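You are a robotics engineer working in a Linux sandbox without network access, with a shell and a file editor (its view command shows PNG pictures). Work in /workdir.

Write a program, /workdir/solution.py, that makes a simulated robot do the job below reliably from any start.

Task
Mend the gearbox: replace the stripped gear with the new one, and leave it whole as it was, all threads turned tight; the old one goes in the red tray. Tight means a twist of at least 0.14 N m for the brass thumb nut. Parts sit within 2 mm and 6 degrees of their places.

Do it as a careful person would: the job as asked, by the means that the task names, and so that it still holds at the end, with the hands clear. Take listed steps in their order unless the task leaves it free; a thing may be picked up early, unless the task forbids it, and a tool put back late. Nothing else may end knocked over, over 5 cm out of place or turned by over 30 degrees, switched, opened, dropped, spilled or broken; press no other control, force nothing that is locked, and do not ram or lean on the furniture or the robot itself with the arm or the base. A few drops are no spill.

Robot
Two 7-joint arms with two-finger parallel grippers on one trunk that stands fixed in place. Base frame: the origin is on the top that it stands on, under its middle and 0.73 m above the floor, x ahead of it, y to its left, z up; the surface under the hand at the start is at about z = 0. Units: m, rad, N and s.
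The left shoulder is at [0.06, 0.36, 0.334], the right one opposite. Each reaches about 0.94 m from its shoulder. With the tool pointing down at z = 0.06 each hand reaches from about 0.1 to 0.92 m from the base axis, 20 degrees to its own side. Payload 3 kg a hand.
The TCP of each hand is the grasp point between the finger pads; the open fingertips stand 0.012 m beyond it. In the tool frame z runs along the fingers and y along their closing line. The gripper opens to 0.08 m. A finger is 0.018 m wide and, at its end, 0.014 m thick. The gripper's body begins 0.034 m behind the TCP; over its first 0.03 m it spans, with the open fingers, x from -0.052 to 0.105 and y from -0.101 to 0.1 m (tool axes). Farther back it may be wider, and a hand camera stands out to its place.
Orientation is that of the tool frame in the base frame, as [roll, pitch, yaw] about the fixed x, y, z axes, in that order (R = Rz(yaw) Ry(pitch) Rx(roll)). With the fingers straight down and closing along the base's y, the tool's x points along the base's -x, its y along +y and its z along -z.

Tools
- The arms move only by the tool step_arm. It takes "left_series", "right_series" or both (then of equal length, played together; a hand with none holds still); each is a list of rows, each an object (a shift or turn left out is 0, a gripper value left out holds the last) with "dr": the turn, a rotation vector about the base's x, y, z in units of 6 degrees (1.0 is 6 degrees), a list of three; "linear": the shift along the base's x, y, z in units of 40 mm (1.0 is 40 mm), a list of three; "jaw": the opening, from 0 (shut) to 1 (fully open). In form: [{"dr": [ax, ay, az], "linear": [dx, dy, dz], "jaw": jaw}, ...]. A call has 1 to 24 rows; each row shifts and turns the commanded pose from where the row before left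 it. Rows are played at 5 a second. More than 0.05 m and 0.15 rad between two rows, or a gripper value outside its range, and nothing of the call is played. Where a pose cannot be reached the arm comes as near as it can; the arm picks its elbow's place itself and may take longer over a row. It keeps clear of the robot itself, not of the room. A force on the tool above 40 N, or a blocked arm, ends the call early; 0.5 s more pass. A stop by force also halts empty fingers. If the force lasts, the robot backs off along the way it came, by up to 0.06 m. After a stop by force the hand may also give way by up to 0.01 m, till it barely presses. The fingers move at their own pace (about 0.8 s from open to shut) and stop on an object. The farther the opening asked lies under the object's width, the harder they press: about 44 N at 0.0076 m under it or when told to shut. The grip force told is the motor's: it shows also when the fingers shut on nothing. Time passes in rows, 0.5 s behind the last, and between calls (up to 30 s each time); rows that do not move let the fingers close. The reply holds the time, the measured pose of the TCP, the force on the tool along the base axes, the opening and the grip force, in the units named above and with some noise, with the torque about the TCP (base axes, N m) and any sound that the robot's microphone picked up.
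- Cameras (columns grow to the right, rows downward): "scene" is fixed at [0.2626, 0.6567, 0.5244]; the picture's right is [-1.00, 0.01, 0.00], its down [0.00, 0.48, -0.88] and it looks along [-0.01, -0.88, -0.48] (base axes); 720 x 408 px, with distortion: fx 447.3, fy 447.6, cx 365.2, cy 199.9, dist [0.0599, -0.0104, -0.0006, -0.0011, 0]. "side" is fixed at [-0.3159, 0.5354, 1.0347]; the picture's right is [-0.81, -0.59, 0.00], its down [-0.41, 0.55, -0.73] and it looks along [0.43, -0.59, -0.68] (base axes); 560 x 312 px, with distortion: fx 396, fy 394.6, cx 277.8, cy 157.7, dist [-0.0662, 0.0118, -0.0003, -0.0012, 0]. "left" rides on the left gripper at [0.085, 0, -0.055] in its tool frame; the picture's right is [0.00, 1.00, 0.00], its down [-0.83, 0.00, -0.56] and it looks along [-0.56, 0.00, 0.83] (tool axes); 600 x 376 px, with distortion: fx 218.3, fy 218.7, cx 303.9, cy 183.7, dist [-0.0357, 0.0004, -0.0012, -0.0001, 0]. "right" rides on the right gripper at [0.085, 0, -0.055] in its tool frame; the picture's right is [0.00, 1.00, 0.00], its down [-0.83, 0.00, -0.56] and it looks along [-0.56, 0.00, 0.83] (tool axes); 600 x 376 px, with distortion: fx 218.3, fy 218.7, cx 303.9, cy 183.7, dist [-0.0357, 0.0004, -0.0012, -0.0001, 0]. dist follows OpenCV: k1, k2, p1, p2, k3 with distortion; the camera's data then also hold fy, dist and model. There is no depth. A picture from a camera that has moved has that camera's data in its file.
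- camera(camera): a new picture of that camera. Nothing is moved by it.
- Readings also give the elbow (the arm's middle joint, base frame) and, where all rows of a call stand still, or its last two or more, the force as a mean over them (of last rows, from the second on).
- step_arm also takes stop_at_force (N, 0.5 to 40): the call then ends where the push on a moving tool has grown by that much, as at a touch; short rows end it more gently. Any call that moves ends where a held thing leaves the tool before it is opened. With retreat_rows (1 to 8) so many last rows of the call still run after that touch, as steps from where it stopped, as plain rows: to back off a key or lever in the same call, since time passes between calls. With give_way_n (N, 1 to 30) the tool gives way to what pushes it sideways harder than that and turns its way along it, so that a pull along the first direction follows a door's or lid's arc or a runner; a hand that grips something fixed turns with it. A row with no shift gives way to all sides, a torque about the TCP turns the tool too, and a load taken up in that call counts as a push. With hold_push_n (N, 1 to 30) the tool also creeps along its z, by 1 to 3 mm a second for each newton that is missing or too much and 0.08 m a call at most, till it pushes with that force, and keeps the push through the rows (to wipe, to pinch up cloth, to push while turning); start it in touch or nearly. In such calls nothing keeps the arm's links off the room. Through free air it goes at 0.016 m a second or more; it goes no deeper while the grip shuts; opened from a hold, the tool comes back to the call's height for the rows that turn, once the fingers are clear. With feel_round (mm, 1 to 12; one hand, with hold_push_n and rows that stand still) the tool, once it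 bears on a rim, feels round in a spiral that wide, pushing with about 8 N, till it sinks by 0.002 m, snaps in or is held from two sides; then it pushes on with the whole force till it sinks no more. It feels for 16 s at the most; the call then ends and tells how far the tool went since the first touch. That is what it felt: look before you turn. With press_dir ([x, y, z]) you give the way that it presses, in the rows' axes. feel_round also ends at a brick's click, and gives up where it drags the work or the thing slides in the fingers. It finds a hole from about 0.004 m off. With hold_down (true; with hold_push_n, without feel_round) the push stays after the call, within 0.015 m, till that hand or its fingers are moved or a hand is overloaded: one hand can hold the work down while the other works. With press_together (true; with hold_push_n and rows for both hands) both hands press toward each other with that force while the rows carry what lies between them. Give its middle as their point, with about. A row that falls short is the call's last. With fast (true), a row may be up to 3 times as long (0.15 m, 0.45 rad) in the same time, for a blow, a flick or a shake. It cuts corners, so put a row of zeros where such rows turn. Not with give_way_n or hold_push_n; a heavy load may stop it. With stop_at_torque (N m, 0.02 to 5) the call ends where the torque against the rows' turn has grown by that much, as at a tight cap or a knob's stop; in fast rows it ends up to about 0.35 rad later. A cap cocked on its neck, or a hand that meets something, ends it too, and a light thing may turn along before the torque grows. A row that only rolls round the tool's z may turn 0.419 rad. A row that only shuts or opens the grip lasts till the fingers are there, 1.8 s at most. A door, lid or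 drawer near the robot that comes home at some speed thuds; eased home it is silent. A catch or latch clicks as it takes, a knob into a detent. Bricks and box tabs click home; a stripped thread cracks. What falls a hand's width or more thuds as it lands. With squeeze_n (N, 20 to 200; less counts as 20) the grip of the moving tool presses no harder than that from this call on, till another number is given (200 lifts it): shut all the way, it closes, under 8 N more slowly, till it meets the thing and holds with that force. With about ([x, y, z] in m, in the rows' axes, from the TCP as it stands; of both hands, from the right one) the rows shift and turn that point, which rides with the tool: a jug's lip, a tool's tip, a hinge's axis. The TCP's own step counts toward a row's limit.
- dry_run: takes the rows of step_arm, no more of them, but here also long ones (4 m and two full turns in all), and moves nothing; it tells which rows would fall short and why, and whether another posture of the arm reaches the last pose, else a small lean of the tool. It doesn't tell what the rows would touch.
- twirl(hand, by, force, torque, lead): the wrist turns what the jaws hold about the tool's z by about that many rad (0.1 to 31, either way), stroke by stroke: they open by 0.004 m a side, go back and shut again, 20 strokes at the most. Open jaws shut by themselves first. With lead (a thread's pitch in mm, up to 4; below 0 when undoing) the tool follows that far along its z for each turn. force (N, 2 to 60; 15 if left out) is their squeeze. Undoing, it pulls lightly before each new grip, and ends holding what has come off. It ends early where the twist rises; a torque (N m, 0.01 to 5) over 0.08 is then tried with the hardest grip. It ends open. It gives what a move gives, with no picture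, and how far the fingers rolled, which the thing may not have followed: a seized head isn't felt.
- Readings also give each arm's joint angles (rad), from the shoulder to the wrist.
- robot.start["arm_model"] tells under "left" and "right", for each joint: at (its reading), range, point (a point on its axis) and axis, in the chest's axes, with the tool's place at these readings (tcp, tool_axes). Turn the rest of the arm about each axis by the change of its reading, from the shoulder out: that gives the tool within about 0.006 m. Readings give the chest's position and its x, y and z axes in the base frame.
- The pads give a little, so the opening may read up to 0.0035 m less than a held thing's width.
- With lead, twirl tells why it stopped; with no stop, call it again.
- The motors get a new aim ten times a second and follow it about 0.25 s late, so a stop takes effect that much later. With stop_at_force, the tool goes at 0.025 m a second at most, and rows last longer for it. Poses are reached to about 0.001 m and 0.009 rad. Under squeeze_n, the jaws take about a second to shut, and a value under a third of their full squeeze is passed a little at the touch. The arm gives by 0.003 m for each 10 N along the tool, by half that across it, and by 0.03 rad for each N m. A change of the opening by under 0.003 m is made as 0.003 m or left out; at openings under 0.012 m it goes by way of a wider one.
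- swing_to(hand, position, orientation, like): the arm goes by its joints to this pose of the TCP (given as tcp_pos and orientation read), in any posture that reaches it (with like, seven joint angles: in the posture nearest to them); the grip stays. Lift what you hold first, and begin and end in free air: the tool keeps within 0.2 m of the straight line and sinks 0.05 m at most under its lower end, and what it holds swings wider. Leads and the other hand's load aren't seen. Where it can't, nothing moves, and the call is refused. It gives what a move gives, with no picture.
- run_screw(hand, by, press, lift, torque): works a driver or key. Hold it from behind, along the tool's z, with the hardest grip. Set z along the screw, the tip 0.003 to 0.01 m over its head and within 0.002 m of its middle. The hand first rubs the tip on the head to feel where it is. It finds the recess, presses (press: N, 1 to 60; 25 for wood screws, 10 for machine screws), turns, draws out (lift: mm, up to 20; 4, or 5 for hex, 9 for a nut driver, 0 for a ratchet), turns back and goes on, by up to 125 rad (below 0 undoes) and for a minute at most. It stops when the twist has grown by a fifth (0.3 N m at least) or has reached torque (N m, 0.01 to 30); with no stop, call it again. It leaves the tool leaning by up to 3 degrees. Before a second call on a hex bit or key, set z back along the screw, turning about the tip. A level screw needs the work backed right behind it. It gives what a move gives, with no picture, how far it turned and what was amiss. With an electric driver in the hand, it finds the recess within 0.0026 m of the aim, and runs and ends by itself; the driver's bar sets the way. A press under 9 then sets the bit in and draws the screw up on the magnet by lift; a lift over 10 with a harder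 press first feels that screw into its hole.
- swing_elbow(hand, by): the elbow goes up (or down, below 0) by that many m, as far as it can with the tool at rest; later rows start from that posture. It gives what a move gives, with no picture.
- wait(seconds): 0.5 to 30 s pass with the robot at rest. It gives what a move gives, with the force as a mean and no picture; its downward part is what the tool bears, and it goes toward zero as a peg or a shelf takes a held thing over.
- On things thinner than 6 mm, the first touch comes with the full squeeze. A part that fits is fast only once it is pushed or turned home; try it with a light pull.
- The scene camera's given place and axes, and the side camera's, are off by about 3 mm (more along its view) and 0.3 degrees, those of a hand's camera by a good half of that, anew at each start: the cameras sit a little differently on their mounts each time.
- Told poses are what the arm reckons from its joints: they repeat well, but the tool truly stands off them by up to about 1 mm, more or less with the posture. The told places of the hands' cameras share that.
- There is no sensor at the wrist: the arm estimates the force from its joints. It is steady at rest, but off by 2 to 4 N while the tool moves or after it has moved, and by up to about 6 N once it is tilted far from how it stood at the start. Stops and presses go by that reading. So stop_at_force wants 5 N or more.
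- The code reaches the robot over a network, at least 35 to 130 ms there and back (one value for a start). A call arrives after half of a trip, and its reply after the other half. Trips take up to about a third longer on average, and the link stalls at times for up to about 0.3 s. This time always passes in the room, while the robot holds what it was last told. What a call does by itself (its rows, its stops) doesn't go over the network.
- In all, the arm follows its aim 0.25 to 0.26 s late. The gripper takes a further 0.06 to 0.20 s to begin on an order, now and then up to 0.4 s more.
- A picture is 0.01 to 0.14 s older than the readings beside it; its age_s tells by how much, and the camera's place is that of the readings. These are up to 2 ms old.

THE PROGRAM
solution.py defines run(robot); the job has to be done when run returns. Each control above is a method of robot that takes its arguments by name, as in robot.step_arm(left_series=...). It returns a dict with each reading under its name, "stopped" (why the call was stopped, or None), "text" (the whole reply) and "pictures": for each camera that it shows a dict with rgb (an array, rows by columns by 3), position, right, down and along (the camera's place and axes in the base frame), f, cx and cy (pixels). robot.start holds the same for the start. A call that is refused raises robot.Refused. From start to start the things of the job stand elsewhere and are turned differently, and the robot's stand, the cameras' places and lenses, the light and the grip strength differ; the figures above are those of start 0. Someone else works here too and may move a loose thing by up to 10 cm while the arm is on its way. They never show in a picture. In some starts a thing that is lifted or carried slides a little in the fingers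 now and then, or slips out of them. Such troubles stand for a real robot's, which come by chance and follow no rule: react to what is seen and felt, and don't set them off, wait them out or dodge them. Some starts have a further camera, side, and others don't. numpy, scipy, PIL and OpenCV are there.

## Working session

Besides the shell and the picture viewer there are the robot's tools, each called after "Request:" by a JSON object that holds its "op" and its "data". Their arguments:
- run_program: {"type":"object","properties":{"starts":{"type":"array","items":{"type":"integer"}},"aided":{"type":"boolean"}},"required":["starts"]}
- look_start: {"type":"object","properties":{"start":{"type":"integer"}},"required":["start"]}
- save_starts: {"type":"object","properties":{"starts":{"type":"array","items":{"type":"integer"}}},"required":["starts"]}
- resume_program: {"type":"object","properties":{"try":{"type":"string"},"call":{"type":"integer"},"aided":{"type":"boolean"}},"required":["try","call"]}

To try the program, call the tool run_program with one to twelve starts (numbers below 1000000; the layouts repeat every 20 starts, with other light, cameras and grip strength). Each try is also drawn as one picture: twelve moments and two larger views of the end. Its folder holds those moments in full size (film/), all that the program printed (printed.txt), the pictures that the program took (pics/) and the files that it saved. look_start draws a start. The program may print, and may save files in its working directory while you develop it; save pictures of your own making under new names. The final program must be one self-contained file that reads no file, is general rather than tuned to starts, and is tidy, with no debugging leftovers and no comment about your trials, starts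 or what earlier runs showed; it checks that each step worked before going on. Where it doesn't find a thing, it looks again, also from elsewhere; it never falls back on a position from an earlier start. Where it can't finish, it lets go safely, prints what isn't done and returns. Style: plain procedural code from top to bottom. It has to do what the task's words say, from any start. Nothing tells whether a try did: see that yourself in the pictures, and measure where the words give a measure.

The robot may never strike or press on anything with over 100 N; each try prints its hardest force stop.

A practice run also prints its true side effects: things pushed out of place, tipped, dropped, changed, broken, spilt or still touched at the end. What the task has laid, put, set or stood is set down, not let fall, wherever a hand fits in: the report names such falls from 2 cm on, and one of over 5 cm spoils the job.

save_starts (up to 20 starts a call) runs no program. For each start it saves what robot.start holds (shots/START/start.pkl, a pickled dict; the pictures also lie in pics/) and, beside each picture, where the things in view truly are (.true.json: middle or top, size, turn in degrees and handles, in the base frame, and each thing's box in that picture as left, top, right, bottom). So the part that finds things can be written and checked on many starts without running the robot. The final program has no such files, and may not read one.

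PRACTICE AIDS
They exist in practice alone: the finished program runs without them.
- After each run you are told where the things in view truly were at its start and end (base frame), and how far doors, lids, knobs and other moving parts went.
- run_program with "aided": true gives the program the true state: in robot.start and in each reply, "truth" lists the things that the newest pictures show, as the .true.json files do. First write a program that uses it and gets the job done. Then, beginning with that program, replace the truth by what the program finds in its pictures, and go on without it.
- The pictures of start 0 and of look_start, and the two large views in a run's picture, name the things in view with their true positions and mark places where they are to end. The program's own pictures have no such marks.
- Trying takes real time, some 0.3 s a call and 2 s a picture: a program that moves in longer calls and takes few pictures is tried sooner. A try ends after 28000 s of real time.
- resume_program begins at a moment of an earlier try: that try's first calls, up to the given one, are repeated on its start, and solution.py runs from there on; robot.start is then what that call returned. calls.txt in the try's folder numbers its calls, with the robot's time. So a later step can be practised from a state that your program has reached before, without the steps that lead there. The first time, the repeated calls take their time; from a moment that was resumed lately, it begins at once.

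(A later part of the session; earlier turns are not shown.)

```bash
cd /workdir && head -c 29000 src/d_job.py
```

```text
# ---------------------------------------------------------------- looking for things

SURVEYS = ((0.36, -0.10), (0.36, -0.24), (0.36, 0.08), (0.28, -0.10))


def survey(x, y):
    """Two pictures of the table from high above."""
    views = []
    for dy in (0.06, -0.04):
        travel(tool_at([x, y + dy, 0.30], 0, 0.45))
        views.append(look())
    return views


def find_gearbox():
    """Searches the table for the gearbox. Returns the pictures that show it."""
    for x, y in SURVEYS:
        views = survey(x, y)
        for _, T in find_pattern(views, BLUE, 0.016, plate_pattern):
            T, quality = locate(views, gearbox(), T, [0.01, 0.01, 0, 0, 0, 0.1], in_hand(views[0]),
                                reaches=(8, 6, 4, 3, 2))
            if quality > 0.5:
                S.box = T
                return views
    raise Setback("the gearbox was not found")


def calibrate(views=()):
    """Looks at the gearbox from all sides, which also tells how the camera sits on the hand."""
    at, views = S.box[:3, 3] + 0.15 * UP, list(views)
    for offset in (2.2, 0.7, -0.8, -2.3):
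        travel(tool_at(at, middle_yaw(at) + offset))
        views.append(look())
    T, quality = locate(views, gearbox(), S.box, [0.005, 0.005, 0.0005, 0, 0, 0.03],
                        reaches=(8, 6, 4, 3, 2, 2, 2), calibrate=True)
    if quality < 0.45:
        S.mount[S.hand] = np.zeros(6)
        find_gearbox()
        raise Setback("the gearbox is not where it was seen")
    S.box = T
    S.calibrated.add(S.hand)


def check_gearbox():
    """Measures the gearbox anew from where the hand is. Returns the picture."""
    view = look()
    T, quality = locate([view], gearbox(), S.box, [0.003, 0.003, 0, 0, 0, 0.03], in_hand(view))
    if quality < 0.4:
        find_gearbox()
        raise Setback("the gearbox is not where it was seen")
    S.box = T
    return view


def hand_for(at, hand):
    """The hand asked for or, if a place is too near its shoulder, the other one."""
    return hand if reach_to(at, hand) > NEAR else max(SIDE, key=lambda each: reach_to(at, each))


def work_with(hand, width=GAPE):
    """Makes this hand the working one, with its camera known and its jaws open."""
    if hand != S.hand:
        rest()
        S.hand = hand
    if hand not in S.calibrated:
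        calibrate()
    if abs(opening() - width) > 0.002:
        set_jaws(width)


def see_tray(views):
    """Returns whether the pictures show the red tray, and notes its place."""
    score, T = find_pattern(views, RED, 0.022, tray_pattern)[0]
    S.tray = T if score > 0.45 else None
    return S.tray is not None


def find_tray():
    if not any(see_tray(survey(x, y)) for x, y in ((0.36, S.box[1, 3] + 0.15), *SURVEYS)):
        raise Setback("the red tray was not found")


def close_views(at):
    """Two pictures of a place from close by and from different sides."""
    ways = np.array([(offset, lean, height) for offset in np.linspace(-2.4, 2.4, 13)
                     for lean in (0, -0.3, 0.4) for height in (0.085, 0.125, 0.165)])
    options = np.array([tool_at([*at[:2], height], middle_yaw(at) + offset, lean)
                        for offset, lean, height in ways])
    room = roominess(height_map() + 0.035, options)
    costs = np.where(room > 1, 0.1 * abs(ways[:, 0] - 1) + 3 * abs(ways[:, 1]) + 20 * ways[:, 2], np.inf)
    views = []
    for _ in range(2):
        k = first_in_reach(options, costs)
        travel(options[k])
        views.append(look())
        costs = costs + 5 * (abs(wrap(ways[:, 0] - ways[k, 0])) < 1.5)
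    return views


def settled(T, tilt=0.15):
    """A pose, made upright and put on the table or the board if it is nearly so."""
    if tilt_of(T) > tilt:
        return T
    T = frame(T[:3, 3], turn(heading(T[:3, :3]) * UP))
    for level in (S.box[2, 3], S.box[2, 3] + BOARD):
        if abs(T[2, 3] - level) < 0.003:
            return raised(T, level - T[2, 3])
    return T


def inspect(name, at):
    """Looks closely for a part about a place. Returns whether it is there, and notes how it lies."""
    if not S.held:
        work_with(hand_for(at, S.hand), 0.08)
    try:
        views = close_views(at)
    except Setback:
        return False
    for T, merit in sightings(views, name, at):
        if merit > 1.3:
            if height_on_pin(name, T) is None:
                S.loose[name] = settled(T)
            else:
                S.fitted[name] = max(0, height_on_pin(name, T))
            return True
    return False


def search(name, views=()):
    """Looks for a part that is not accounted for: where it last was, then all over the table."""
    if name in S.last and inspect(name, S.last.pop(name)):
        return
    for place in [None] * bool(views) + list(SURVEYS):
        if not S.held:
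            work_with("left", 0.08)
        views = survey(*place) if place else views
        for T, merit in sightings(views, name):
            if merit > 1.0 and inspect(name, apply(T, PARTS[name].middle)):
                return
    raise Setback(f"the {name} was not found")


def lose(name):
    """Forgets where a part is, but for a hint where to look first."""
    S.last[name] = (S.loose.pop(name) if name in S.loose else seat_of(name))[:3, 3]
    S.fitted.pop(name, None)


def still_there(name, view):
    """Measures a loose part anew. Returns whether it is where it was last seen."""
    T, quality = locate_part([view], name, S.loose[name], [0.003, 0.003, 0.0004, 0, 0, 0.05])
    if quality > 0.35 and quality + coverage([view], name, T) > 0.65:
        S.loose[name] = T
        return True
    lose(name)
    return False


def shows(view, name):
    """Whether most of a loose part should show in a view."""
    part, T = PARTS[name], S.loose[name]
    points, _ = outline(view, [(part.shape, T)], surroundings(name) + in_hand(view))
    return len(points) > 50 and in_picture(view, project(view, apply(T, part.corners))).all()


def check_seated(name, view, height=0.0):
    """Looks whether a part that has just been let go sits on its pin, at this height above its seat."""
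    seat, corners = raised(seat_of(name), height), PARTS[name].corners
    T, quality = locate_part([view], name, seat, [0.0007, 0.0007, 0.003, 0.04, 0.04, 0.01])
    if quality < 0.35 or np.abs(apply(T, corners) - apply(seat, corners))[:, 2].max() > 0.0015:
        lose(name)
        raise Setback(f"the {name} does not sit in its place")
    S.fitted[name] = height


# ---------------------------------------------------------------- taking and setting down

WORK_YAW = -np.pi / 3       # of the hand over the spindle, in the gearbox's frame
LEANS = (-0.45, -0.3, 0, 0.3, 0.55, 0.75)       # of the hand, when it is down at the table


def close_on(name, T, squeeze=200):
    """Shuts the jaws on the part that stands at T."""
    set_jaws(0, squeeze_n=squeeze)
    if not 0.01 < opening() < GAPE - 0.004:
        set_jaws(GAPE)
        glide(raised(S.aim[S.hand], 0.04), 0.01)
        lose(name)
        raise Setback(f"the jaws did not get hold of the {name}")
    S.grip = np.linalg.inv(measured()) @ T
    S.grip[1, 3] = 0


def now_holding(name):
    S.held = name
    S.loose.pop(name, None)
    S.fitted.pop(name, None)


def let_go():
    """Opens the jaws round what they hold, without a push, and rises from it."""
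    S.held = None
    glide(measured())
    set_jaws(GAPE)
    glide(raised(S.aim[S.hand], 0.035), 0.02)


def come_down(goal, name):
    """Lowers the open jaws round a part."""
    travel(raised(goal, 0.035))
    if glide(goal, 0.005, stop_at_force=12):
        glide(raised(S.aim[S.hand], 0.04), 0.01)
        lose(name)
        raise Setback(f"the hand met something on its way to the {name}")
    settle(goal)


def standing_pose(name, grip):
    """The tool pose, about the origin, that puts a held part down, and how awkwardly the part ends up.

    It is stood up if the hand can lean far enough for that, and else laid on its side.
    """
    part, outside, ways = PARTS[name], hand_points(GAPE), []
    slant = np.arctan2(grip[0, 2], -grip[2, 2])
    for lean in [np.clip(slant, -0.6, 0.9), *np.arange(-0.6, 0.91, 0.05)]:
        tool = tool_at([0, 0, 0], 0, lean)
        tilt, lowest = tilt_of(tool @ grip), apply(tool @ grip, part.corners)[:, 2].min()
        if apply(tool, outside)[:, 2].min() > lowest + 0.001:
            upright = tilt + 1.2 * max(0, abs(lean) - 0.6)
            awkward = upright if tilt < part.steady else 1.5 + abs(tilt - 1.5) + 0.1 * abs(lean)
            ways.append((frame(-np.r_[(tool @ grip)[:2, 3], lowest]) @ tool, awkward))
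    return min(ways, key=lambda way: way[1], default=(None, np.inf))


def grasps(name):
    """Ways to take a loose part: pairs of a tool pose and a cost.

    A square grip is best. Next come those in which the hand can stand the part up, and last those
    in which it can only carry it to a place with more room.
    """
    part, T = PARTS[name], S.loose[name]
    axis, middle = T[:3, 2], middle_yaw(T[:3, 3])
    corners, outside = apply(T, part.corners), hand_points(GAPE)
    lying = np.hypot(*axis[:2]) > 0.2
    along = np.arctan2(axis[1], axis[0]) - middle if lying else 0
    offsets = wrap(along + np.arange(32) * np.pi / 16)
    for yaw in middle + offsets[abs(offsets) < WRIST_RANGE]:
        cost = 0.3 * abs(wrap(yaw - heading(T[:3, :3]) - WORK_YAW) if name in ("lid", "knob") else yaw - middle)
        closing = np.array([-np.sin(yaw), np.cos(yaw), 0])
        square = np.arctan2(axis[:2] @ [np.cos(yaw), np.sin(yaw)], axis[2])
        waist = part.waist if axis[2] > -0.5 else part.corners[:, 2].max() - part.waist
        leans, centre = LEANS, apply(T, waist * UP)
        if abs(axis @ closing) > 0.15:
            span = (corners - centre) @ closing
            leans = LEANS[1:4] if name != "lid" and np.ptp(span) < GAPE - 0.006 else ()
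            centre = centre + closing * (span.min() + span.max()) / 2
            cost += 2 + abs(np.sin(2 * (yaw - middle - along)))
        elif LEANS[0] < square < LEANS[-1]:
            yield tool_at(apply(T, part.grip * UP), yaw, square), cost
        for lean in leans:
            tool = tool_at(centre, yaw, lean) @ frame(-0.005 * UP)
            lift = max(0, corners[:, 2].min() + 0.002 - apply(tool, outside)[:, 2].min())
            tool = raised(tool, lift)
            if lift < 0.006:
                yield tool, cost + 3 + 0.5 * abs(lean) + 5 * standing_pose(name, np.linalg.inv(tool) @ T)[1]


def choose_grasp(name):
    """The tool pose with which to take a loose part."""
    options, costs = map(np.array, zip(*grasps(name)))
    room = roominess(height_map(name), options)
    return options[first_in_reach(options, np.where(room > 0, costs - 0.6 * room, np.inf))]


def pick(name, hand):
    """Takes a loose part, if it can with the hand asked for."""
    work_with(hand_for(S.loose[name][:3, 3], hand))
    try:
        goal = choose_grasp(name)
    except Setback:
        lose(name)
        raise
    grasp = np.linalg.inv(S.loose[name]) @ goal
    travel(raised(goal, 0.06))
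    if not still_there(name, look()):
        raise Setback(f"the {name} is not where it was seen")
    come_down(S.loose[name] @ grasp, name)
    T = S.loose[name]
    if not still_there(name, look()) or np.linalg.norm((S.loose[name] - T)[:3, 3]) > 0.003:
        glide(raised(S.aim[S.hand], 0.04), 0.01)
        raise Setback(f"the {name} is not between the jaws")
    close_on(name, T)
    now_holding(name)
    glide(raised(S.aim[S.hand], 0.02), 0.01)


def held_squarely(view, leeway=0.0025):
    """Measures the held part anew. Returns whether it sits straight, and slid no more than the leeway."""
    name, before = S.held, S.grip
    waist = apply(before, PARTS[name].waist * UP)
    changes = [frame(slide * UP) for slide in (0, 0.004, 0.007)]
    changes += [frame(waist, turn([cock, 0, 0])) @ frame(-waist) for cock in (-0.18, 0.18)]
    fits = []
    for change in changes:
        spread = [0.0004, 0.0005, 0.001] if change[2, 3] > 0.002 else [0.002, 0.0005, 0.0003]
        T, quality = locate_part([view], name, view.tool @ change @ before,
                                 [*spread, 0, 0.05, 0.03 * (name == "lid")], axes=view.tool[:3, :3])
        fits.append((np.linalg.inv(view.tool) @ T, quality - 0.08 * bool(fits)))
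    seen, quality = best_first(fits)[0]
    *aside, down, _ = (seen - before) @ [*PARTS[name].middle, 1]
    if quality < 0.35:
        return False
    if np.hypot(*aside) > 0.0025 or down > leeway or tilt_of(frame(rotation=DOWN) @ seen) > 0.09:
        S.grip = seen
        return False
    S.grip = frame(before[:3, 3] + down * (down > 0.002) * UP, (seen if name == "lid" else before)[:3, :3])
    return True


def spot_options(name, grip, reserved):
    """Tool poses that would put a part, held in this way, on the board, and their costs.

    A part that has to be laid down points at the shoulder, well away from the gearbox: so the hand
    has the room and the reach to lean over it.
    """
    heights, (pose, awkward) = height_map(reserved=reserved), standing_pose(name, grip)
    gaps = distance_transform_edt(heights < BOARD + 0.003) * CELL
    options, costs = [], []
    for x in np.arange(-0.065, 0.09, 0.015):
        for y in np.arange(-0.315, -0.09, 0.015):
            spot = apply(S.board, [x, y, BOARD])
            cramped = max(0, (NEAR + 0.03 if name == "old gear" else 0.23) - reach_to(spot, "right"))
            if pose is None or on_map(gaps, spot) < 0.028:
                continue
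            for offset in np.linspace(-WRIST_RANGE, WRIST_RANGE, 19):
                options.append(frame(spot, turn((middle_yaw(spot) + offset) * UP)) @ pose)
                if awkward < 1.5:
                    costs.append(40 * cramped + 5 * np.hypot(x, y) + 0.15 * abs(offset))
                else:
                    toward = unit(SHOULDER[S.hand] - spot[:2]) @ (options[-1] @ grip)[:2, 2]
                    costs.append(20 * np.hypot(x, y + 0.22) - 4 * toward)
    if not options:
        raise Setback(f"there is no room to set the {name} down")
    options = np.array(options)
    parts = options @ grip
    footprints = np.einsum("nij,pj->npi", parts[:, :3, :3], PARTS[name].corners[::2]) + parts[:, None, :3, 3]
    gap = on_map(gaps, footprints).min(1)
    on_board = within(apply(np.linalg.inv(S.board), footprints)[..., :2], -84, 104, -330, 0).all(1)
    room = roominess(heights, options) * on_board * (gap > 0.018)
    return options, np.where(room > 0, costs - 0.5 * room + 100 * np.maximum(0, 0.04 - gap), np.inf)


def choose_spot():
    """The tool pose at which the held part would stand free on the board, leaving room for the lid."""
    reserved = []
    if "lid" in S.fitted and "new gear" not in S.fitted:
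        grip = np.linalg.inv(tool_at(PARTS["lid"].grip * UP, WORK_YAW))
        options, costs = spot_options("lid", grip, [])
        reserved = [(LID, options[costs.argmin()] @ grip)]
    options, costs = spot_options(S.held, S.grip, reserved)
    return options[first_in_reach(options, costs)]


def stand(goal):
    """Lowers the held part until it stands, about at the goal, and lets it go."""
    name = S.held
    travel(raised(goal, 0.02))
    for _ in range(3):
        if not glide(raised(goal, -0.014), 0.003, stop_at_force=6) or measured()[2, 3] < goal[2, 3] + 0.002:
            break
    T = frame(measured()[:3, 3], goal[:3, :3]) @ S.grip
    S.loose[name] = settled(raised(T, goal[2, 3] - measured()[2, 3]), PARTS[name].steady + 0.05)
    let_go()
    if not still_there(name, look()):
        search(name)


def set_down():
    """Stands the held part on a free spot of the board."""
    for _ in range(4):
        goal, axis = choose_spot(), S.grip[:3, 2]
        travel(raised(goal, 0.07))
        view = look()
        held_squarely(view)
        near = [other for other, T in S.loose.items() if np.linalg.norm((T - goal)[:2, 3]) < 0.13]
        gone = [other for other in near if shows(view, other) and not still_there(other, view)]
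        for other in gone:
            search(other)
        if not gone and axis @ S.grip[:3, 2] > 0.99:
            return stand(goal)
    raise Setback(f"no spot for the {S.held} stayed free")


# ---------------------------------------------------------------- the gearbox's parts

STROKE = np.radians(270)    # a whole number of the nut's eight sides, so that each grip is like the last
THREAD = 0.006              # how far a nut runs down its stud
FEED = 0.001 * STROKE / (2 * np.pi)
TIGHT = 0.14                # N m


def work_pose(name, height=0.0, turned=0.0):
    """The tool pose that grips a part on its pin; for a nut, at the start of a stroke that tightens."""
    at = apply(seat_of(name), max(PARTS[name].grip + height, 0.0165) * UP)
    if "nut" in name:
        return tool_at(at, middle_yaw(at) + STROKE / 2 - turned)
    return tool_at(at, heading(S.box[:3, :3]) + WORK_YAW + np.pi * (S.hand == "right"))


def roll_rows(angle, step=0.415):
    """Rows that turn a nut and follow its thread."""
    count = int(abs(angle) / step) + 1
    return [row(FEED * angle / STROKE / count * UP, angle / count * UP)] * count


def swing_jaws(goal):
    """Opens the jaws round a nut and brings them to the start of a stroke."""
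    play([jaw_row(0.031)] + rows_between(S.aim[S.hand], frame(S.aim[S.hand][:3, 3], goal[:3, :3])))
    settle(goal)


def unscrew(name):
    """Turns a nut until it can be lifted, and ends holding it."""
    for _ in range(15):
        close_on(name, raised(seat_of(name), S.fitted[name]))
        play(roll_rows(STROKE))
        S.fitted[name] = min(THREAD, S.fitted[name] + FEED)
        if S.fitted[name] > 0.9 * THREAD:
            before = measured()[2, 3]
            shift(0.003 * UP)
            if measured()[2, 3] > before + 0.0018:
                return
            shift(-0.003 * UP)
        swing_jaws(work_pose(name, S.fitted[name], STROKE))
    glide(raised(S.aim[S.hand], 0.04), 0.01)
    raise Setback(f"the {name} does not come off")


def take_off(name, hand):
    """Takes a part off the gearbox, and ends holding it."""
    work_with(hand)
    travel(work_pose(name, 0.05, STROKE))
    check_gearbox()
    come_down(work_pose(name, S.fitted[name], STROKE), name)
    if "nut" in name:
        unscrew(name)
    else:
        close_on(name, raised(seat_of(name), S.fitted[name]))
    now_holding(name)
    for _ in range(9 if name == "knob" else 0):
        before = measured()[2, 3]
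        shift(0.0015 * UP)
        if measured()[2, 3] > before + 0.0012:
            break
    clear = work_pose(name, PARTS[name].entry + 0.008)[2, 3]
    if glide(raised(S.aim[S.hand], clear - S.aim[S.hand][2, 3]), 0.004):
        let_go()
        lose(name)
        raise Setback(f"the {name} is stuck")


def take(name, hand):
    """Takes a part from wherever it is."""
    if name not in S.fitted and name not in S.loose:
        search(name)
    (take_off if name in S.fitted else pick)(name, hand)


def hold(name, hand, squarely=True):
    """Gets a part into a hand, setting it down and taking it anew as often as needed."""
    for _ in range(5):
        if S.held == name and S.hand == hand and (held_squarely(look()) or not squarely):
            return
        if S.held:
            set_down()
        take(name, hand)
    raise Setback(f"the {name} could not be taken squarely")


def line_up(goal):
    """Comes down the last millimetres to a pose, working off what is left of a miss to the side."""
    glide(raised(goal, 0.005), 0.01)
    trust_reading()
    for _ in range(5):
        miss = goal[:2, 3] - measured()[:2, 3]
        shift([*(0.6 * miss * (np.abs(miss) > 0.00025)), -0.001])


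def sink(goal, entry, lead):
    """Lowers the held part until the hand lags its aim by the lead. Returns its height over the goal."""
    while True:
        height = measured()[2, 3] - goal[2, 3]
        lag = measured()[2, 3] - S.aim[S.hand][2, 3]
        if lag > lead or height < -0.005:
            return height
        if shift((-0.004 if 0.007 < height < entry - 0.005 and lag < 0.001 else -0.0012) * UP):
            return height


def feel_for_pin():
    play([row()] * 3, hold_push_n=8, feel_round=5)
    S.aim[S.hand] = measured()


def work_in(name, goal, entry):
    """Lowers the held part over its pin. Returns whether it got to the goal.

    If it bears on the pin's tip, the hand feels round. If it catches farther down, as a lid does on a
    stud or a gear on the worm, the hand turns it to and fro, a little wider each time.
    """
    line_up(raised(goal, entry + 0.0025))
    feels, turns = 2, [0, 1, -1, 2, -2, 3, -3]
    for attempt in range(12):
        height = sink(goal, entry, 0.0018 + 0.00015 * attempt)
        on_tip = height > entry - 0.003
        if height < (0.0025 if name == "knob" else 0.0008 if name == "lid" else 0.0012):
            return True
        if on_tip and feels:
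            feels -= 1
            feel_for_pin()
        elif not on_tip and len(turns) > 1:
            angle = (turns[1] - turns.pop(0)) * (0.012 if name == "lid" else 0.08)
            play([row(rotation=angle / 6 * UP)] * 6)
        else:
            break
    return height < 0.0025 and not on_tip


def seated_pose(name):
    """The tool pose that puts the held part in its seat."""
    goal = seat_of(name) @ np.linalg.inv(S.grip)
    if name == "lid" or name == "knob" and abs(yaw_of(goal) - middle_yaw(goal[:3, 3])) < WRIST_RANGE:
        return goal
    rotation = work_pose(name)[:3, :3]
    return frame(seat_of(name)[:3, 3] - rotation @ S.grip[:3, 3], rotation)


def thread_on(name):
    """Brings the held part down its pin: to its seat, or a nut to the start of its thread."""
    stop = THREAD if "nut" in name else 0
    entry = PARTS[name].entry - stop
    travel(raised(seated_pose(name), stop + entry + 0.012))
    if not held_squarely(check_gearbox(), 0.009):
        set_down()
        raise Setback(f"the {name} slid in the fingers")
    goal = raised(seated_pose(name), stop)
    if not work_in(name, goal, entry):
        glide(raised(S.aim[S.hand], goal[2, 3] + entry + 0.012 - S.aim[S.hand][2, 3]), 0.005)
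        set_down()
        raise Setback(f"the {name} does not go on its pin")
    S.held, S.fitted[name] = None, stop


def press_knob():
    """Pushes the knob home in small steps, until it snaps."""
    for _ in range(12):
        if S.snapped or S.reading[S.hand + "_contact_force"][2] > 35 or shift(-0.0012 * UP):
            break
    if not S.snapped:
        let_go()
        raise Setback("the knob does not snap on")


def tighten():
    """Turns the gripped nut through a stroke, in small steps. Returns whether it went tight.

    A tight nut stays behind: the jaws ride up from its flats, and the wrist feels the twist.
    """
    narrowest, twists = opening(), []
    for each in roll_rows(-STROKE, 0.15):
        play([each])
        narrowest = min(narrowest, opening())
        twists.append(twist())
        if opening() > narrowest + 0.00055:
            set_jaws(0.031)
            return max(twists[-4:]) - twist() > TIGHT
    return False


def screw_down(name):
    """Takes a nut that rests on the start of its thread, and turns it down until it is tight."""
    let_go()
    check_seated(name, check_gearbox(), THREAD)
    come_down(work_pose(name, THREAD), name)
    for stroke in range(15):
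        run_down = S.fitted[name] < FEED / 2
        close_on(name, raised(seat_of(name), S.fitted[name]), 34 if run_down else 20)
        if not run_down:
            play([row(-0.0012 * UP)] * (stroke < 2) + roll_rows(-STROKE))
        elif tighten():
            return
        S.fitted[name] = max(0, S.fitted[name] - FEED)
        swing_jaws(work_pose(name, S.fitted[name]))
    let_go()
    lose(name)
    raise Setback(f"the {name} does not get tight")


# ---------------------------------------------------------------- the job

def get_bearings(name):
    """Finds the gearbox, the tray and the new gear."""
    views = find_gearbox()
    calibrate(views)
    S.board, S.back = S.box, S.box[0, 3] + 0.118
    see_tray(views)
    search(name, views)


def lay_aside(name):
    """Takes a part off the gearbox and stands it on the board."""
    for _ in range(4):
        if S.held:
            set_down()
        if name in S.loose and tilt_of(S.loose[name]) < 0.12 and S.loose[name][2, 3] < BOARD + 0.003:
            return
        take(name, "left")
    raise Setback(f"the {name} does not stay standing")


def in_tray(name):
    if name not in S.loose or S.tray is None:
        return False
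    return within(apply(np.linalg.inv(S.tray) @ S.loose[name], PARTS[name].middle)[:2], -50, 50, -42, 42)


def discard(name):
    """Stands a part in the red tray, which only the right hand can reach."""
    if S.tray is None:
        find_tray()
    if S.held != name and name not in S.fitted and name not in S.loose:
        search(name)
    if in_tray(name):
        return
    hold(name, "right", squarely=False)
    ways = np.array([(x, y, offset) for x in (-0.02, 0, 0.02) for y in (-0.018, -0.009, 0, 0.009, 0.018)
                     for offset in np.linspace(-2.4, 2.4, 25)])
    tray, (pose, _) = S.tray, standing_pose(name, S.grip)
    options = np.array([frame(apply(tray, [x, y, 0.013]), turn((middle_yaw(tray[:3, 3]) + offset) * UP)) @ pose
                        for x, y, offset in ways])
    room = roominess(height_map(), options)
    goal = options[first_in_reach(options, np.where(room > 0, abs(ways) @ (30, 30, 0.5) - room, np.inf))]
    travel(raised(goal, 0.12))
    if not see_tray([look()]) or np.linalg.norm((S.tray - tray)[:2, 3]) > 0.012:
        raise Setback("the red tray is not where it was seen")
    stand(goal)
    if not in_tray(name):
        raise Setback(f"the {name} is not in the tray")


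def put_on(name):
    """Puts a part in its place on the gearbox."""
    hold(name, "left")
    S.snapped = False
    thread_on(name)
    if name == "knob":
        press_knob()
    if "nut" in name:
        screw_down(name)
    let_go()
    check_seated(name, look())


STEPS = (
    (get_bearings, "new gear", "find the gearbox and the new gear"),
    (lay_aside, "knob", "pull the knob off"),
    (lay_aside, "first nut", "undo the first nut"),
    (lay_aside, "second nut", "undo the second nut"),
    (lay_aside, "lid", "lift the lid off"),
    (discard, "old gear", "put the old gear in the red tray"),
    (put_on, "new gear", "put the new gear in"),
    (put_on, "lid", "put the lid on"),
    (put_on, "first nut", "tighten the first nut"),
    (put_on, "second nut", "tighten the second nut"),
    (put_on, "knob", "press the knob on"),
)


def persist(step, *arguments):
    """Tries a step until it works out. Returns whether it did."""
    for _ in range(8):
        try:
            step(*arguments)
            return True
        except (Setback, S.robot.Refused) as reason:
            print(f"Setback: {reason}.")
    return False


def run(robot):
    S.robot, S.reading = robot, robot.start
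    S.aim, S.mount, S.whites, S.calibrated = {}, {}, {}, set()
    S.box = S.tray = S.held = S.grip = None
    S.fitted = dict.fromkeys(["old gear", "lid", "first nut", "second nut", "knob"], 0)
    S.loose, S.last, S.snapped = {}, {}, False
    for S.hand in SIDE:
        S.aim[S.hand], S.mount[S.hand], S.whites[S.hand] = measured(), np.zeros(6), []
    persist(rest)
    S.hand = "left"
    for number, (step, name, _) in enumerate(STEPS):
        if not persist(step, name):
            print("Not done: " + "; ".join(words for _, _, words in STEPS[number:]) + ".")
            break
    else:
        print("The gearbox is mended, and the old gear is in the red tray.")
    persist(lambda: S.held and set_down())
    persist(rest)
```

```bash
cd /workdir && cat src/z_debug.py && cat mkres.py && cat lg.sh brief.sh sm.py ed.py && cat off.py && ls runs | tail -30
```

```text
# ================================================================ practice-only logging
import pickle as _pk, time as _tm, traceback as _tb
_D = SimpleNamespace(depth=0, n=0, truth=[])
def _f(x):
    if isinstance(x, np.ndarray) and x.shape == (4, 4):
        R = x[:3, :3] if x[2, 2] > -0.3 else x[:3, :3] @ DOWN
        return '<%.1f %.1f %.1f y%.3f t%.3f%s>' % (*(x[:3, 3] * 1e3), heading(R), np.arccos(np.clip(R[2, 2], -1, 1)), '' if x[2, 2] > -0.3 else 'v')
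    if isinstance(x, (float, np.floating)): return '%.4g' % x
    if isinstance(x, (tuple, list)): return '(' + ' '.join(_f(a) for a in x[:6]) + ')'
    if isinstance(x, np.ndarray): return str(np.round(x * 1e3, 1).tolist()) if x.size < 8 else '[]'
    if isinstance(x, SimpleNamespace): return '#%s' % getattr(x, 'n', '')
    return str(x)[:40]
def _log(*a): print('%6.1f' % S.reading['time_s'], '.' * _D.depth, *a, flush=True)
def _wrap(name, enter=True, nargs=3):
    g = globals()
    if name not in g: return
    f = g[name]
    def w(*a, **k):
        if enter: _log(name, *[_f(x) for x in a[:nargs]])
        _D.depth += 1; t = _tm.process_time()
        try: r = f(*a, **k)
        finally: _D.depth -= 1
        t = _tm.process_time() - t
        if r is not None or not enter: _log(name, *([] if enter else [_f(x) for x in a[:nargs]]), '->', _f(r), 'cpu %.1f' % t if t > 1 else '')
        return r
    g[name] = w
_look = look
def look():
    real = S.robot.camera; got = {}
    class R:
        def camera(self, **k): got['r'] = real(**k); return got['r']
    robot, S.robot = S.robot, R()
    try: v = _look()
    finally: S.robot = robot
    _D.n += 1; v.n = _D.n; T = got['r'].get('truth') or []; _D.truth = T
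    st = {k: getattr(S, k, None) for k in ('hand', 'box', 'tray', 'held', 'grip', 'fitted', 'loose', 'mount', 'back', 'board', 'whites', 'last')}
    _pk.dump(dict(pic=got['r']['pictures'][S.hand], r={k: x for k, x in S.reading.items() if k not in ('pictures', 'truth')}, truth=T, state=st), open('v%03d.pkl' % _D.n, 'wb'))
    short = lambda t: '%s%s y%s t%s' % (t['name'].split()[-1] if 'strip' not in t['name'] else 'old', [round(c * 1e3) for c in t['centre']], t.get('yaw'), t.get('tilt'))
    near = [short(t) for t in T if 'centre' in t and any(k in t['name'] for k in ('gear', 'nut', 'knob')) and 'leaf' not in t['name'] and np.linalg.norm(np.array(t['centre']) - v.tool[:3, 3]) < 0.075]
    _log('look', v.n, _f(v.tool), 'w %.1f' % (opening() * 1e3), 'held %s %s' % (S.held, _f(v.tool @ S.grip)) if S.held else '', *near)
    return v
_locate = locate
def locate(views, pieces, T, spread, *a, **k):
    r = _locate(views, pieces, T, spread, *a, **k)
    if not getattr(_D, 'quiet', 0): _log('  fit', _f(T), '->', _f(r), _f(S.mount[S.hand]) if k.get('calibrate') else '')
    return r
_recognise = recognise
def recognise(*a):
    _D.quiet = 1
    try: r = _recognise(*a)
    finally: _D.quiet = 0
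    _log('  recognise', a[1], _f(a[2]), '->', _f(r)); return r
_play = play
def play(rows, **k):
    try: return _play(rows, **k)
    finally:
        r = S.reading; x = [l[:90] for l in r['text'].split('\n') if not l.startswith(('left', 'right', 'chest', 'time_s', 'stops so far', 'hardest press', 'head pan'))]
        if x or _D.verbose: _log('    play', len(rows), _f(measured()), 'lag %.1f' % (1e3 * (measured()[2, 3] - S.aim[S.hand][2, 3])), 'F', r[S.hand + '_contact_force'], 'M', twist(), 'w %.1f' % (opening() * 1e3), r[S.hand + '_finger_force'], *x)
_D.verbose = 0
def _loud(name):
    g = globals()
    if name not in g: return
    f = g[name]
    def w(*a, **k):
        _D.verbose += 1
        try: return f(*a, **k)
        finally: _D.verbose -= 1
    g[name] = w
for _n in 'work_in press_knob tighten screw_down take_off stand'.split(): _loud(_n)
for _n in 'find_gearbox calibrate find_tray search inspect take_off pick set_down unscrew thread_on work_in sink feel_for_pin press_knob screw_down tighten stand rest check_seated'.split(): _wrap(_n)
for _n in 'choose_grasp choose_spot blobs held_squarely still_there in_reach see_tray'.split(): _wrap(_n, False)
_persist = persist
def persist(step, *name):
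    _log('=====', step.__name__, *name); return _persist(step, *name)
_straighten = swing
def swing(g):
    a = S.reading[S.hand + '_joint angles']; r = _straighten(g); b = S.reading[S.hand + '_joint angles']
    _log('swing', r, a, '->', b, *[l[:90] for l in S.reading['text'].split('\n') if 'leant' in l or 'stopped' in l]); return r
_run = run
def run(robot):
    try: _run(robot)
    except Exception:
        _tb.print_exc(); raise
    finally: print('\n'.join([' ' * 150] * 12))
"""mkres.py RUN VIEW STEP [extra.py]: debug build that goes on from a saved view; prints the call to resume at"""
import sys,pickle,base64,os
run,view,step=sys.argv[1],int(sys.argv[2]),int(sys.argv[3])
D=pickle.load(open(f'/workdir/runs/{run}/v{view:03d}.pkl','rb'))
calls=[l.split() for l in open(f'/workdir/runs/{run}/calls.txt') if 'camera' in l]
s=''.join(open(f'/workdir/src/{f}.py').read() for f in ('a_shapes','b_sight','c_motion','d_job'))
assert s.count("    persist(rest)\n    S.hand = \"left\"\n")==1
s=s.replace("    persist(rest)\n    S.hand = \"left\"\n","    _restore()\n").replace("enumerate(STEPS):","list(enumerate(STEPS))[_FIRST:_LAST]:")
s+=open('/workdir/src/z_debug.py').read()+f'''
import base64
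_FIRST, _LAST = {step}, None
def _before(): pass
def _restore():
    for k,x in _pk.loads(base64.b64decode({base64.b64encode(pickle.dumps(D['state']))!r})).items(): setattr(S,k,x)
    S.calibrated={{h for h in SIDE if np.any(S.mount[h])}}
    _before()
'''
for f in sys.argv[4:]: s+=open(f).read()
open('/workdir/solution.py','w').write(s)
import runpy; runpy.run_path('/workdir/solution.py')
print('resume at',calls[view-1],D['r']['time_s'],D['state']['held'],D['state']['fitted'],list(D['state']['loose']))
#!/bin/bash
# lg.sh run from to [all]
awk -v a=${2:-0} -v b=${3:-9999} '{ if ($1+0>0) t=$1+0; if (t>=a && t<=b && NF) print }' runs/$1/printed.txt | sed 's/hardest press of base, trunk or arm so far/PRESS/; s/stopped in row \([0-9]*\) ([a-z]* hand): /STOP\1 /; s/the force on the tool changed by as much.*/force/; s/  */ /g' | { if [ -n "$4" ]; then cat; else grep -v -E ' play [0-9]+ <.*[0-9]$| play .*PRESS: [0-9]+ N$|in_reach.*True'; fi; } | cut -c1-${W:-200}
#!/bin/bash
W=220 ./lg.sh $1 $2 $3 | grep -v "fit \|blobs\|inspect\|STOP\|set_down\|stand <\|still_there.*True\|=====\|sink\|work_in\| rest" | cut -c1-170
import sys,re,glob
for d in sorted(glob.glob('/workdir/runs/%s_*'%sys.argv[1])):
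    if len(sys.argv)>2 and d.split('start')[-1] not in sys.argv[2:]: continue
    out=[]; t=0
    for l in open(d+'/printed.txt'):
        m=re.match(r'\s*(\d+\.\d)',l)
        if m: t=float(m.group(1))
        if '=====' in l:
            w=l.split('=====')[1].split()
            if len(w)>1: out.append('\n %d %s:'%(t,' '.join(w).replace('lay_aside','off').replace('put_on','on')))
        elif 'Setback' in l or 'Not done' in l or 'Error' in l: out.append('[%d %s]'%(t,l.strip().replace('Setback: ','')))
        elif 'sink ->' in l: out.append('%.1f'%(1e3*float(l.split('->')[1].split()[0])))
        elif 'feel_for_pin' in l: out.append('feel')
        elif 'tighten ->' in l: out.append('T' if 'True' in l else 'F')
        elif 'passed its limit' in l: out.append('(%d STOP %s)'%(t,re.search(r'limit at (\d+)',l).group(1)))
        elif 'leant' in l or 'blocked' in l: out.append('(%d leant)'%t)
        elif 'heard' in l: out.append('"%s"'%l.split('heard:')[1].strip()[:20])
        elif 'held_squarely' in l and 'False' in l: out.append('(%d askew)'%t)
        elif 'still_there' in l and 'False' in l: out.append('(%d %s gone)'%(t,l.split('still_there ')[1].split(' #')[0]))
        elif re.search(r' search [a-z]',l) and t>20: out.append('search')
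        elif re.search(r' inspect -> False',l): out.append('miss')
        elif re.search(r' swing False',l): out.append('noswing')
    s=' '.join(out); s=re.sub(r'\n \d+ [a-z_ ]+: (?=\n)','',s+' \n')
    print(d.split('/')[-1], s.replace('\n',' |'))
def sub(p,pairs):
    p='/workdir/src/'+p+'.py'; s=open(p).read()
    for a,b in pairs:
        if isinstance(a,tuple):
            assert s.count(a[0])==1,(p,a,s.count(a[0]))
            i=s.index(a[0]); j=s.index(a[1],i+1) if a[1] else len(s); s=s[:i]+b+s[j:]
        else:
            assert s.count(a)==1,(p,a,s.count(a)); s=s.replace(a,b)
    open(p,'w').write(s)
"""offline helpers: exec the clean sources, load saved views"""
import pickle,glob,sys,time
exec(''.join(open(f'/workdir/src/{f}.py').read() for f in ('a_shapes','b_sight','c_motion','d_job')))
np.set_printoptions(suppress=True,precision=2,linewidth=160)
S.mount={'left':np.zeros(6),'right':np.zeros(6)}; S.box=S.tray=S.held=S.grip=None; S.loose={}; S.fitted=dict.fromkeys(["old gear","lid","first nut","second nut","knob"],0); S.whites={'left':[],'right':[]}; S.last={}; S.hand='left'; S.back=0.371; S.calibrated=set()
def load(f,state=False):
    D=pickle.load(open(f,'rb')); h=D.get('hand') or D.get('state',{}).get('hand','left')
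    if state:
        for k,x in D['state'].items(): setattr(S,k,x)
        if isinstance(S.fitted,list): S.fitted=dict.fromkeys(S.fitted,0); S.board=S.box
    S.hand=h; S.reading=D['r']; S.robot=SimpleNamespace(camera=lambda camera:{'pictures':{h:D['pic']}})
    v=look(); v.rgb=D['pic']['rgb']; v.truth=D.get('truth') or []; return v
def F(x):
    return '<%.1f %.1f %.1f y%.3f t%.3f>' % (*(x[:3,3]*1e3),heading(x[:3,:3]),tilt_of(x))
def draw(v,pieces,at=None,half=55,sc=5,blockers=()):
    im=cv2.resize((255*(v.rgb[...,::-1]/255.)**0.7).astype(np.uint8),None,fx=sc,fy=sc,interpolation=cv2.INTER_CUBIC)
    if pieces:
        for q in project(v,outline(v,pieces,blockers)[0]): cv2.circle(im,tuple(np.round((q+0.5)*sc-0.5).astype(int)),1,(0,0,255),-1)
    if at is not None:
        c=np.clip(project(v,np.array(at)),half,np.array([600,376])-half); a=((c-half)*sc).astype(int); im=im[a[1]:a[1]+2*half*sc,a[0]:a[0]+2*half*sc]
    return im[::-1,::-1].copy()
def sheet(ims,cols,f='/tmp/a.png'):
    ims=list(ims)+[0*ims[0]]*(-len(ims)%cols); cv2.imwrite(f,np.vstack([np.hstack(ims[i:i+cols]) for i in range(0,len(ims),cols)]))
TN={'lid':'gearbox lid','knob':'swing knob','new gear':'gear','old gear':'stripped gear','first nut':'brass thumb nut','second nut':'brass thumb nut'}
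def true_poses(v,name):
    out=[]
    for t in v.truth:
        if t['name']==TN[name] and 'centre' in t:
            c=np.array(t['centre']); R=turn(np.radians((t.get('yaw') or 0)+90)*UP)
            off={'lid':[0.010,-0.011,0.0105],'knob':[0,0,0.0128],'new gear':[0,0,0.016],'old gear':[0,0,0.016]}.get(name,[0,0,0.007])
            out.append((frame(c-R@off,R),t.get('tilt') or 0))
    return out
def sil(v,name,T):
    mask=np.zeros(v.tint.shape[:2],np.uint8)
    for body in PARTS[name].shape: cv2.fillConvexPoly(mask, cv2.convexHull(np.clip(project(v, apply(T, body.corners)),-1000,2000).astype(np.int32)), 1)
    return mask
017_start0
017_start13
017_start6
018_start0
018_start1
018_start13
018_start6
019_start0
019_start1
019_start13
019_start6
020_start1
021_start6
022_start1
022_start13
022_start2
022_start6
023_start6
024_start6
025_start11
025_start18
025_start3
025_start4
025_start5
025_start7
025_start8
025_start9
026_start4
027_start4
028_start3
```

```bash
cd /workdir && ./lg.sh 028_start3 860 930 all | cut -c1-200
```

```text
 868.4 . look 21 <336.1 -204.6 87.2 y-0.136 t0.004v> w 37.7 knob[337, -204, 22] y45.0 t0
 868.4 .. fit <334.9 -203.9 9.0 y0.343 t0.000> -> (<335.0 -203.3 9.0 y0.343 t0.000> 0.6393) 
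 868.4 . still_there knob #21 -> True 
 872.3 . look 22 <335.6 -203.6 26.6 y-0.136 t0.004v> w 37.7 knob[337, -204, 22] y45.0 t0
 872.3 .. fit <335.0 -203.3 9.0 y0.343 t0.000> -> (<336.4 -204.0 8.9 y0.343 t0.000> 0.5329) 
 872.3 . still_there knob #22 -> True 
 875.1 look 23 <335.3 -203.9 47.8 y-0.138 t0.004v> w 19.8 held knob <334.8 -203.9 30.1 y0.341 t0.001> knob[337, -203, 43] y45.0 t1
 875.1 . fit <334.8 -203.9 30.1 y0.341 t0.001> -> (<335.4 -203.4 30.1 y0.340 t0.047> 0.6976) 
 875.1 . fit <334.8 -203.9 26.1 y0.341 t0.001> -> (<334.8 -203.5 26.3 y0.341 t0.003> 0.3198) 
 875.1 . fit <334.8 -203.9 23.1 y0.341 t0.001> -> (<334.8 -203.4 22.8 y0.341 t0.009> 0.2797) 
 875.1 . fit <335.2 -200.5 30.4 y0.340 t0.181> -> (<335.9 -200.8 30.4 y0.340 t0.181> 0.396) 
 875.1 . fit <334.3 -207.2 30.4 y0.341 t0.179> -> (<334.7 -207.0 30.3 y0.342 t0.179> 0.3137) 
 875.1 held_squarely #23 -> True 
 875.1 thread_on knob
 879.0 . look 24 <251.9 -53.5 131.3 y-0.491 t0.003v> w 19.8 held knob <251.5 -53.3 113.6 y-0.012 t0.001> gear[251, -53, 67] y177.0 t0 lid[261, -64, 76] y-91.0 t0 knob[253, -54, 127] y25.0 t1
 879.0 . fit <251.0 -53.0 0.0 y-0.010 t0.000> -> (<250.2 -53.0 0.0 y-0.014 t0.000> 0.6026) 
 879.0 .. fit <251.5 -53.3 113.6 y-0.012 t0.001> -> (<252.2 -53.2 113.6 y-0.013 t0.030> 0.5859) 
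 879.0 .. fit <251.5 -53.3 109.6 y-0.012 t0.001> -> (<251.6 -53.0 109.6 y-0.013 t0.019> 0.367) 
 879.0 .. fit <251.4 -53.3 106.6 y-0.012 t0.001> -> (<251.6 -53.0 106.6 y-0.012 t0.007> 0.3677) 
 879.0 .. fit <253.1 -50.3 113.9 y-0.013 t0.181> -> (<253.8 -50.8 113.9 y-0.012 t0.182> 0.3678) 
 879.0 .. fit <249.9 -56.3 113.9 y-0.012 t0.179> -> (<250.3 -56.2 113.9 y-0.011 t0.179> 0.3617) 
 879.0 . held_squarely #24 0.009 -> True 
 879.0 . work_in knob <250.7 -53.2 108.8 y-0.492 t0.004v> 0.0105
 880.1 .. play 1 <250.9 -53.5 127.0 y-0.491 t0.003v> lag 0.2 F [1.1, 0.5, 1.2] M 0.25 w 19.8 42.4
 881.0 .. play 1 <251.0 -53.4 125.7 y-0.491 t0.003v> lag -0.1 F [0.9, 0.3, 0.7] M 0.26 w 19.8 42.1
 881.8 .. play 1 <250.9 -53.5 124.8 y-0.491 t0.003v> lag 0.0 F [0.8, 0.3, 0.3] M 0.29 w 19.8 42.2
 882.6 .. play 1 <251.0 -53.7 123.8 y-0.491 t0.003v> lag 0.0 F [1.0, -0.4, 0.6] M 0.31 w 19.8 42.1
 883.4 .. play 1 <250.9 -53.6 122.7 y-0.491 t0.003v> lag -0.1 F [0.6, -0.8, 0.7] M 0.37 w 19.8 41.7
 884.2 .. play 1 <251.0 -52.5 121.7 y-0.491 t0.003v> lag -0.1 F [0.9, -1.0, 0.6] M 0.33 w 19.8 41.8
 884.2 .. sink <250.7 -53.2 108.8 y-0.492 t0.004v> 0.0105 0.0018
 885.0 ... play 1 <251.1 -52.6 120.6 y-0.491 t0.003v> lag 0.0 F [1.4, -0.8, 1.1] M 0.31 w 19.8 41.9
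 885.8 ... play 1 <251.1 -52.6 119.6 y-0.491 t0.003v> lag 0.2 F [1.5, -1.1, 1.6] M 0.29 w 19.8 41.7
 886.6 ... play 1 <250.9 -52.6 118.5 y-0.491 t0.003v> lag 0.3 F [1.2, -0.6, 1.9] M 0.35 w 19.8 42.4
 887.5 ... play 1 <250.7 -52.7 117.5 y-0.491 t0.004v> lag 0.5 F [-0.3, -0.3, 3.0] M 0.34 w 19.8 42.1
 888.2 ... play 1 <250.2 -52.8 116.9 y-0.491 t0.004v> lag 1.1 F [0.2, -0.4, 3.0] M 0.34 w 19.8 41.9
 889.1 ... play 1 <250.2 -52.9 116.7 y-0.491 t0.005v> lag 2.1 F [-2.5, 1.3, 7.6] M 0.35 w 19.8 42.0
 889.1 .. sink -> 0.007924 
 889.1 .. feel_for_pin
 891.3 ... play 3 <249.7 -52.8 110.3 y-0.489 t0.010v> lag 0.0 F [1.6, 0.3, 2.4] M 0.3 w 19.8 42.2 the left tool went since the first touch: [-0.0004, 0.0002, -0.0067] STOP3 it sank and bears again, or
 891.3 .. sink <250.7 -53.2 108.8 y-0.492 t0.004v> 0.0105 0.00195
 892.1 ... play 1 <249.8 -53.0 110.2 y-0.489 t0.011v> lag 1.1 F [1.7, 0.5, 4.2] M 0.28 w 19.8 42.0
 893.0 ... play 1 <249.8 -53.0 110.2 y-0.489 t0.011v> lag 2.3 F [1.0, 1.9, 6.7] M 0.3 w 19.8 41.8
 893.0 .. sink -> 0.001424 
 893.0 . work_in -> True 
 893.0 press_knob
 893.8 . play 1 <249.9 -53.0 110.1 y-0.489 t0.011v> lag 3.4 F [0.6, 3.1, 9.3] M 0.3 w 19.8 42.0
 894.6 . play 1 <249.9 -53.0 110.0 y-0.489 t0.011v> lag 4.5 F [-0.2, 5.0, 14.5] M 0.28 w 19.8 41.5
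 895.4 . play 1 <249.7 -52.9 108.9 y-0.489 t0.010v> lag 4.6 F [-1.2, 5.8, 15.3] M 0.37 w 19.8 41.8 heard: snap
 898.4 look 25 <249.4 -52.6 143.8 y-0.489 t0.011v> w 37.7 lid[261, -64, 76] y-91.0 t0 knob[251, -53, 104] y25.0 t0
 898.4 check_seated knob #25
 898.4 . fit <250.2 -53.0 91.0 y-0.014 t0.000> -> (<250.7 -53.0 89.9 y-0.014 t0.058> 0.8769) 
Setback: the knob does not sit in its place.
 898.4 search knob
 898.4 . inspect knob [250.2, -53.0, 91.0]
 900.0 .. in_reach <250.2 -53.0 165.0 y-1.125 t0.000v> -> True 
 902.1 .. look 26 <250.5 -52.7 164.7 y-1.125 t0.004v> w 80.0 knob[251, -53, 104] y25.0 t0
 902.1 .. in_reach <250.2 -53.0 165.0 y0.475 t0.000v> -> True 
 903.8 .. look 27 <250.5 -52.8 164.2 y0.484 t0.002v> w 80.0 knob[251, -53, 104] y25.0 t0
 903.8 .. blobs (#26 #27) knob [250.2, -53.0, 91.0] -> ([252.0, -52.0, 104.0] [268.0, -92.0, 32.0] [288.0, -32.0, 32.0]) 
 903.8 .. recognise knob [252.0, -52.0, 104.0] -> (<250.3 -53.1 90.6 y0.003 t0.031> 1.722)
 903.8 .. recognise knob [268.0, -92.0, 32.0] -> (<267.0 -112.3 18.9 y1.543 t1.597> 0.6178)
 903.8 .. recognise knob [288.0, -32.0, 32.0] -> (<279.4 -38.9 32.5 y0.618 t1.567> 0.3546)
 903.8 . inspect -> True cpu 3.1
 903.8 take_off knob left
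 908.6 . play 1 <250.3 -53.0 164.4 y0.475 t0.000v> lag -0.2 F [1.3, -1.2, -0.2] M -0.1 w 37.7 0.1
 911.4 . play 11 <250.0 -53.3 159.2 y-1.065 t0.005v> lag 0.2 F [0.3, -0.8, 0.8] M 0.24 w 37.7 0.0
 911.4 . look 28 <250.0 -53.3 159.2 y-1.065 t0.005v> w 37.7 knob[251, -53, 104] y25.0 t0
 911.4 . fit <250.2 -53.0 0.0 y-0.014 t0.000> -> (<250.1 -53.0 0.0 y-0.015 t0.000> 0.7021) 
 912.8 . play 1 <250.5 -52.6 144.4 y-1.061 t0.005v> lag 0.4 F [0.4, -1.8, 0.9] M 0.21 w 37.7 0.1
 915.0 . play 8 <250.7 -52.9 108.9 y-1.060 t0.005v> lag -0.1 F [1.2, -1.1, 2.2] M 0.03 w 37.7 0.1
 916.2 . play 1 <250.2 -52.5 109.0 y-1.060 t0.005v> lag -0.0 F [3.9, 0.5, 2.1] M 0.0 w 19.8 42.2
 917.0 . play 1 <250.2 -52.5 109.0 y-1.061 t0.007v> lag -1.5 F [3.2, 1.1, -2.5] M -0.02 w 19.8 42.0
 917.8 . play 1 <250.2 -52.5 109.1 y-1.061 t0.007v> lag -2.9 F [3.4, 0.7, -5.6] M -0.02 w 19.8 41.9
 918.8 . play 1 <250.2 -52.5 109.1 y-1.061 t0.007v> lag -4.4 F [4.4, -1.0, -11.2] M 0.01 w 19.8 42.1
 919.6 . play 1 <250.2 -52.3 109.2 y-1.061 t0.007v> lag -5.8 F [4.6, -1.5, -13.1] M -0.02 w 19.6 42.5
 920.5 . play 1 <250.0 -51.7 110.4 y-1.061 t0.007v> lag -6.1 F [4.4, -1.3, -14.8] M -0.08 w 19.6 41.9
 921.3 . play 1 <249.6 -50.9 110.9 y-1.061 t0.008v> lag -7.1 F [1.6, 1.8, -16.8] M -0.06 w 19.5 41.6
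 922.1 . play 1 <249.9 -50.6 112.0 y-1.060 t0.007v> lag -7.5 F [2.0, 2.1, -17.7] M -0.06 w 19.5 41.7
 922.9 . play 1 <249.9 -49.7 113.2 y-1.060 t0.007v> lag -7.8 F [2.5, 3.1, -18.9] M 0.01 w 19.4 41.9
 923.9 . play 1 <250.1 -53.0 123.0 y-1.060 t0.005v> lag 0.5 F [2.1, -1.0, 0.5] M -0.01 w 19.2 42.0 heard: pop
 924.9 . play 2 <250.0 -52.9 127.6 y-1.060 t0.005v> lag 0.1 F [1.9, -1.0, -0.6] M -0.04 w 19.2 41.9
 924.9 look 29 <250.0 -52.9 127.6 y-1.060 t0.005v> w 19.2 held knob <250.1 -53.2 109.6 y-0.015 t0.000> gear[251, -53, 67] y177.0 t0 lid[261, -65, 76] y-91.0 t0 nut[214, -93, 76] y-157.0 t0 knob[250, -
 924.9 . fit <250.1 -53.2 109.6 y-0.015 t0.000> -> (<249.2 -52.5 109.7 y-0.015 t0.032> 0.7314) 
 924.9 . fit <250.1 -53.2 105.6 y-0.015 t0.000> -> (<250.0 -53.3 105.9 y-0.015 t0.018> 0.2596) 
 924.9 . fit <250.1 -53.2 102.6 y-0.015 t0.000> -> (<249.8 -53.3 102.4 y-0.015 t0.013> 0.2812) 
 924.9 . fit <253.1 -51.6 109.9 y-0.016 t0.180> -> (<252.8 -51.3 109.9 y-0.016 t0.180> 0.2825) 
 924.9 . fit <247.1 -54.9 109.9 y-0.015 t0.180> -> (<247.3 -54.0 109.9 y-0.014 t0.180> 0.4886) 
 924.9 held_squarely #29 -> True 
 924.9 thread_on knob
 925.9 . look 30 <249.9 -52.9 131.4 y-1.060 t0.005v> w 19.2 held knob <250.0 -53.2 113.4 y-0.015 t0.000> gear[251, -53, 67] y177.0 t0 lid[261, -65, 76] y-91.0 t0 knob[250, -53, 126] y25.0 t2
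 925.9 . fit <250.1 -53.0 0.0 y-0.015 t0.000> -> (<250.1 -53.6 0.0 y-0.016 t0.000> 0.6642) 
 925.9 .. fit <250.0 -53.2 113.4 y-0.015 t0.000> -> (<249.6 -52.8 113.5 y-0.015 t0.028> 0.6072) 
 925.9 .. fit <250.0 -53.2 109.4 y-0.015 t0.000> -> (<250.0 -53.2 109.6 y-0.015 t0.014> 0.2637) 
 925.9 .. fit <250.0 -53.2 106.4 y-0.015 t0.000> -> (<249.9 -53.2 105.9 y-0.015 t0.018> 0.2722) 
 925.9 .. fit <253.0 -51.6 113.7 y-0.016 t0.180> -> (<252.5 -51.2 113.7 y-0.015 t0.180> 0.331) 
 925.9 .. fit <247.0 -54.9 113.7 y-0.015 t0.180> -> (<247.3 -54.4 113.7 y-0.016 t0.181> 0.4259) 
 925.9 . held_squarely #30 0.009 -> True 
 925.9 . work_in knob <250.0 -53.3 109.0 y-1.060 t0.005v> 0.0105
 927.0 .. play 1 <250.1 -53.1 126.9 y-1.060 t0.005v> lag -0.1 F [1.2, 0.0, 0.5] M -0.05 w 19.2 42.1
 927.8 .. play 1 <250.2 -53.0 125.6 y-1.060 t0.005v> lag -0.4 F [2.1, 0.2, 0.9] M -0.05 w 19.2 42.3
 928.6 .. play 1 <250.0 -53.0 124.5 y-1.060 t0.005v> lag -0.5 F [2.4, -0.5, 1.3] M -0.01 w 19.2 42.2
 929.4 .. play 1 <250.1 -53.8 123.6 y-1.062 t0.005v> lag -0.4 F [2.1, -0.1, 0.7] M -0.01 w 19.2 42.4
```

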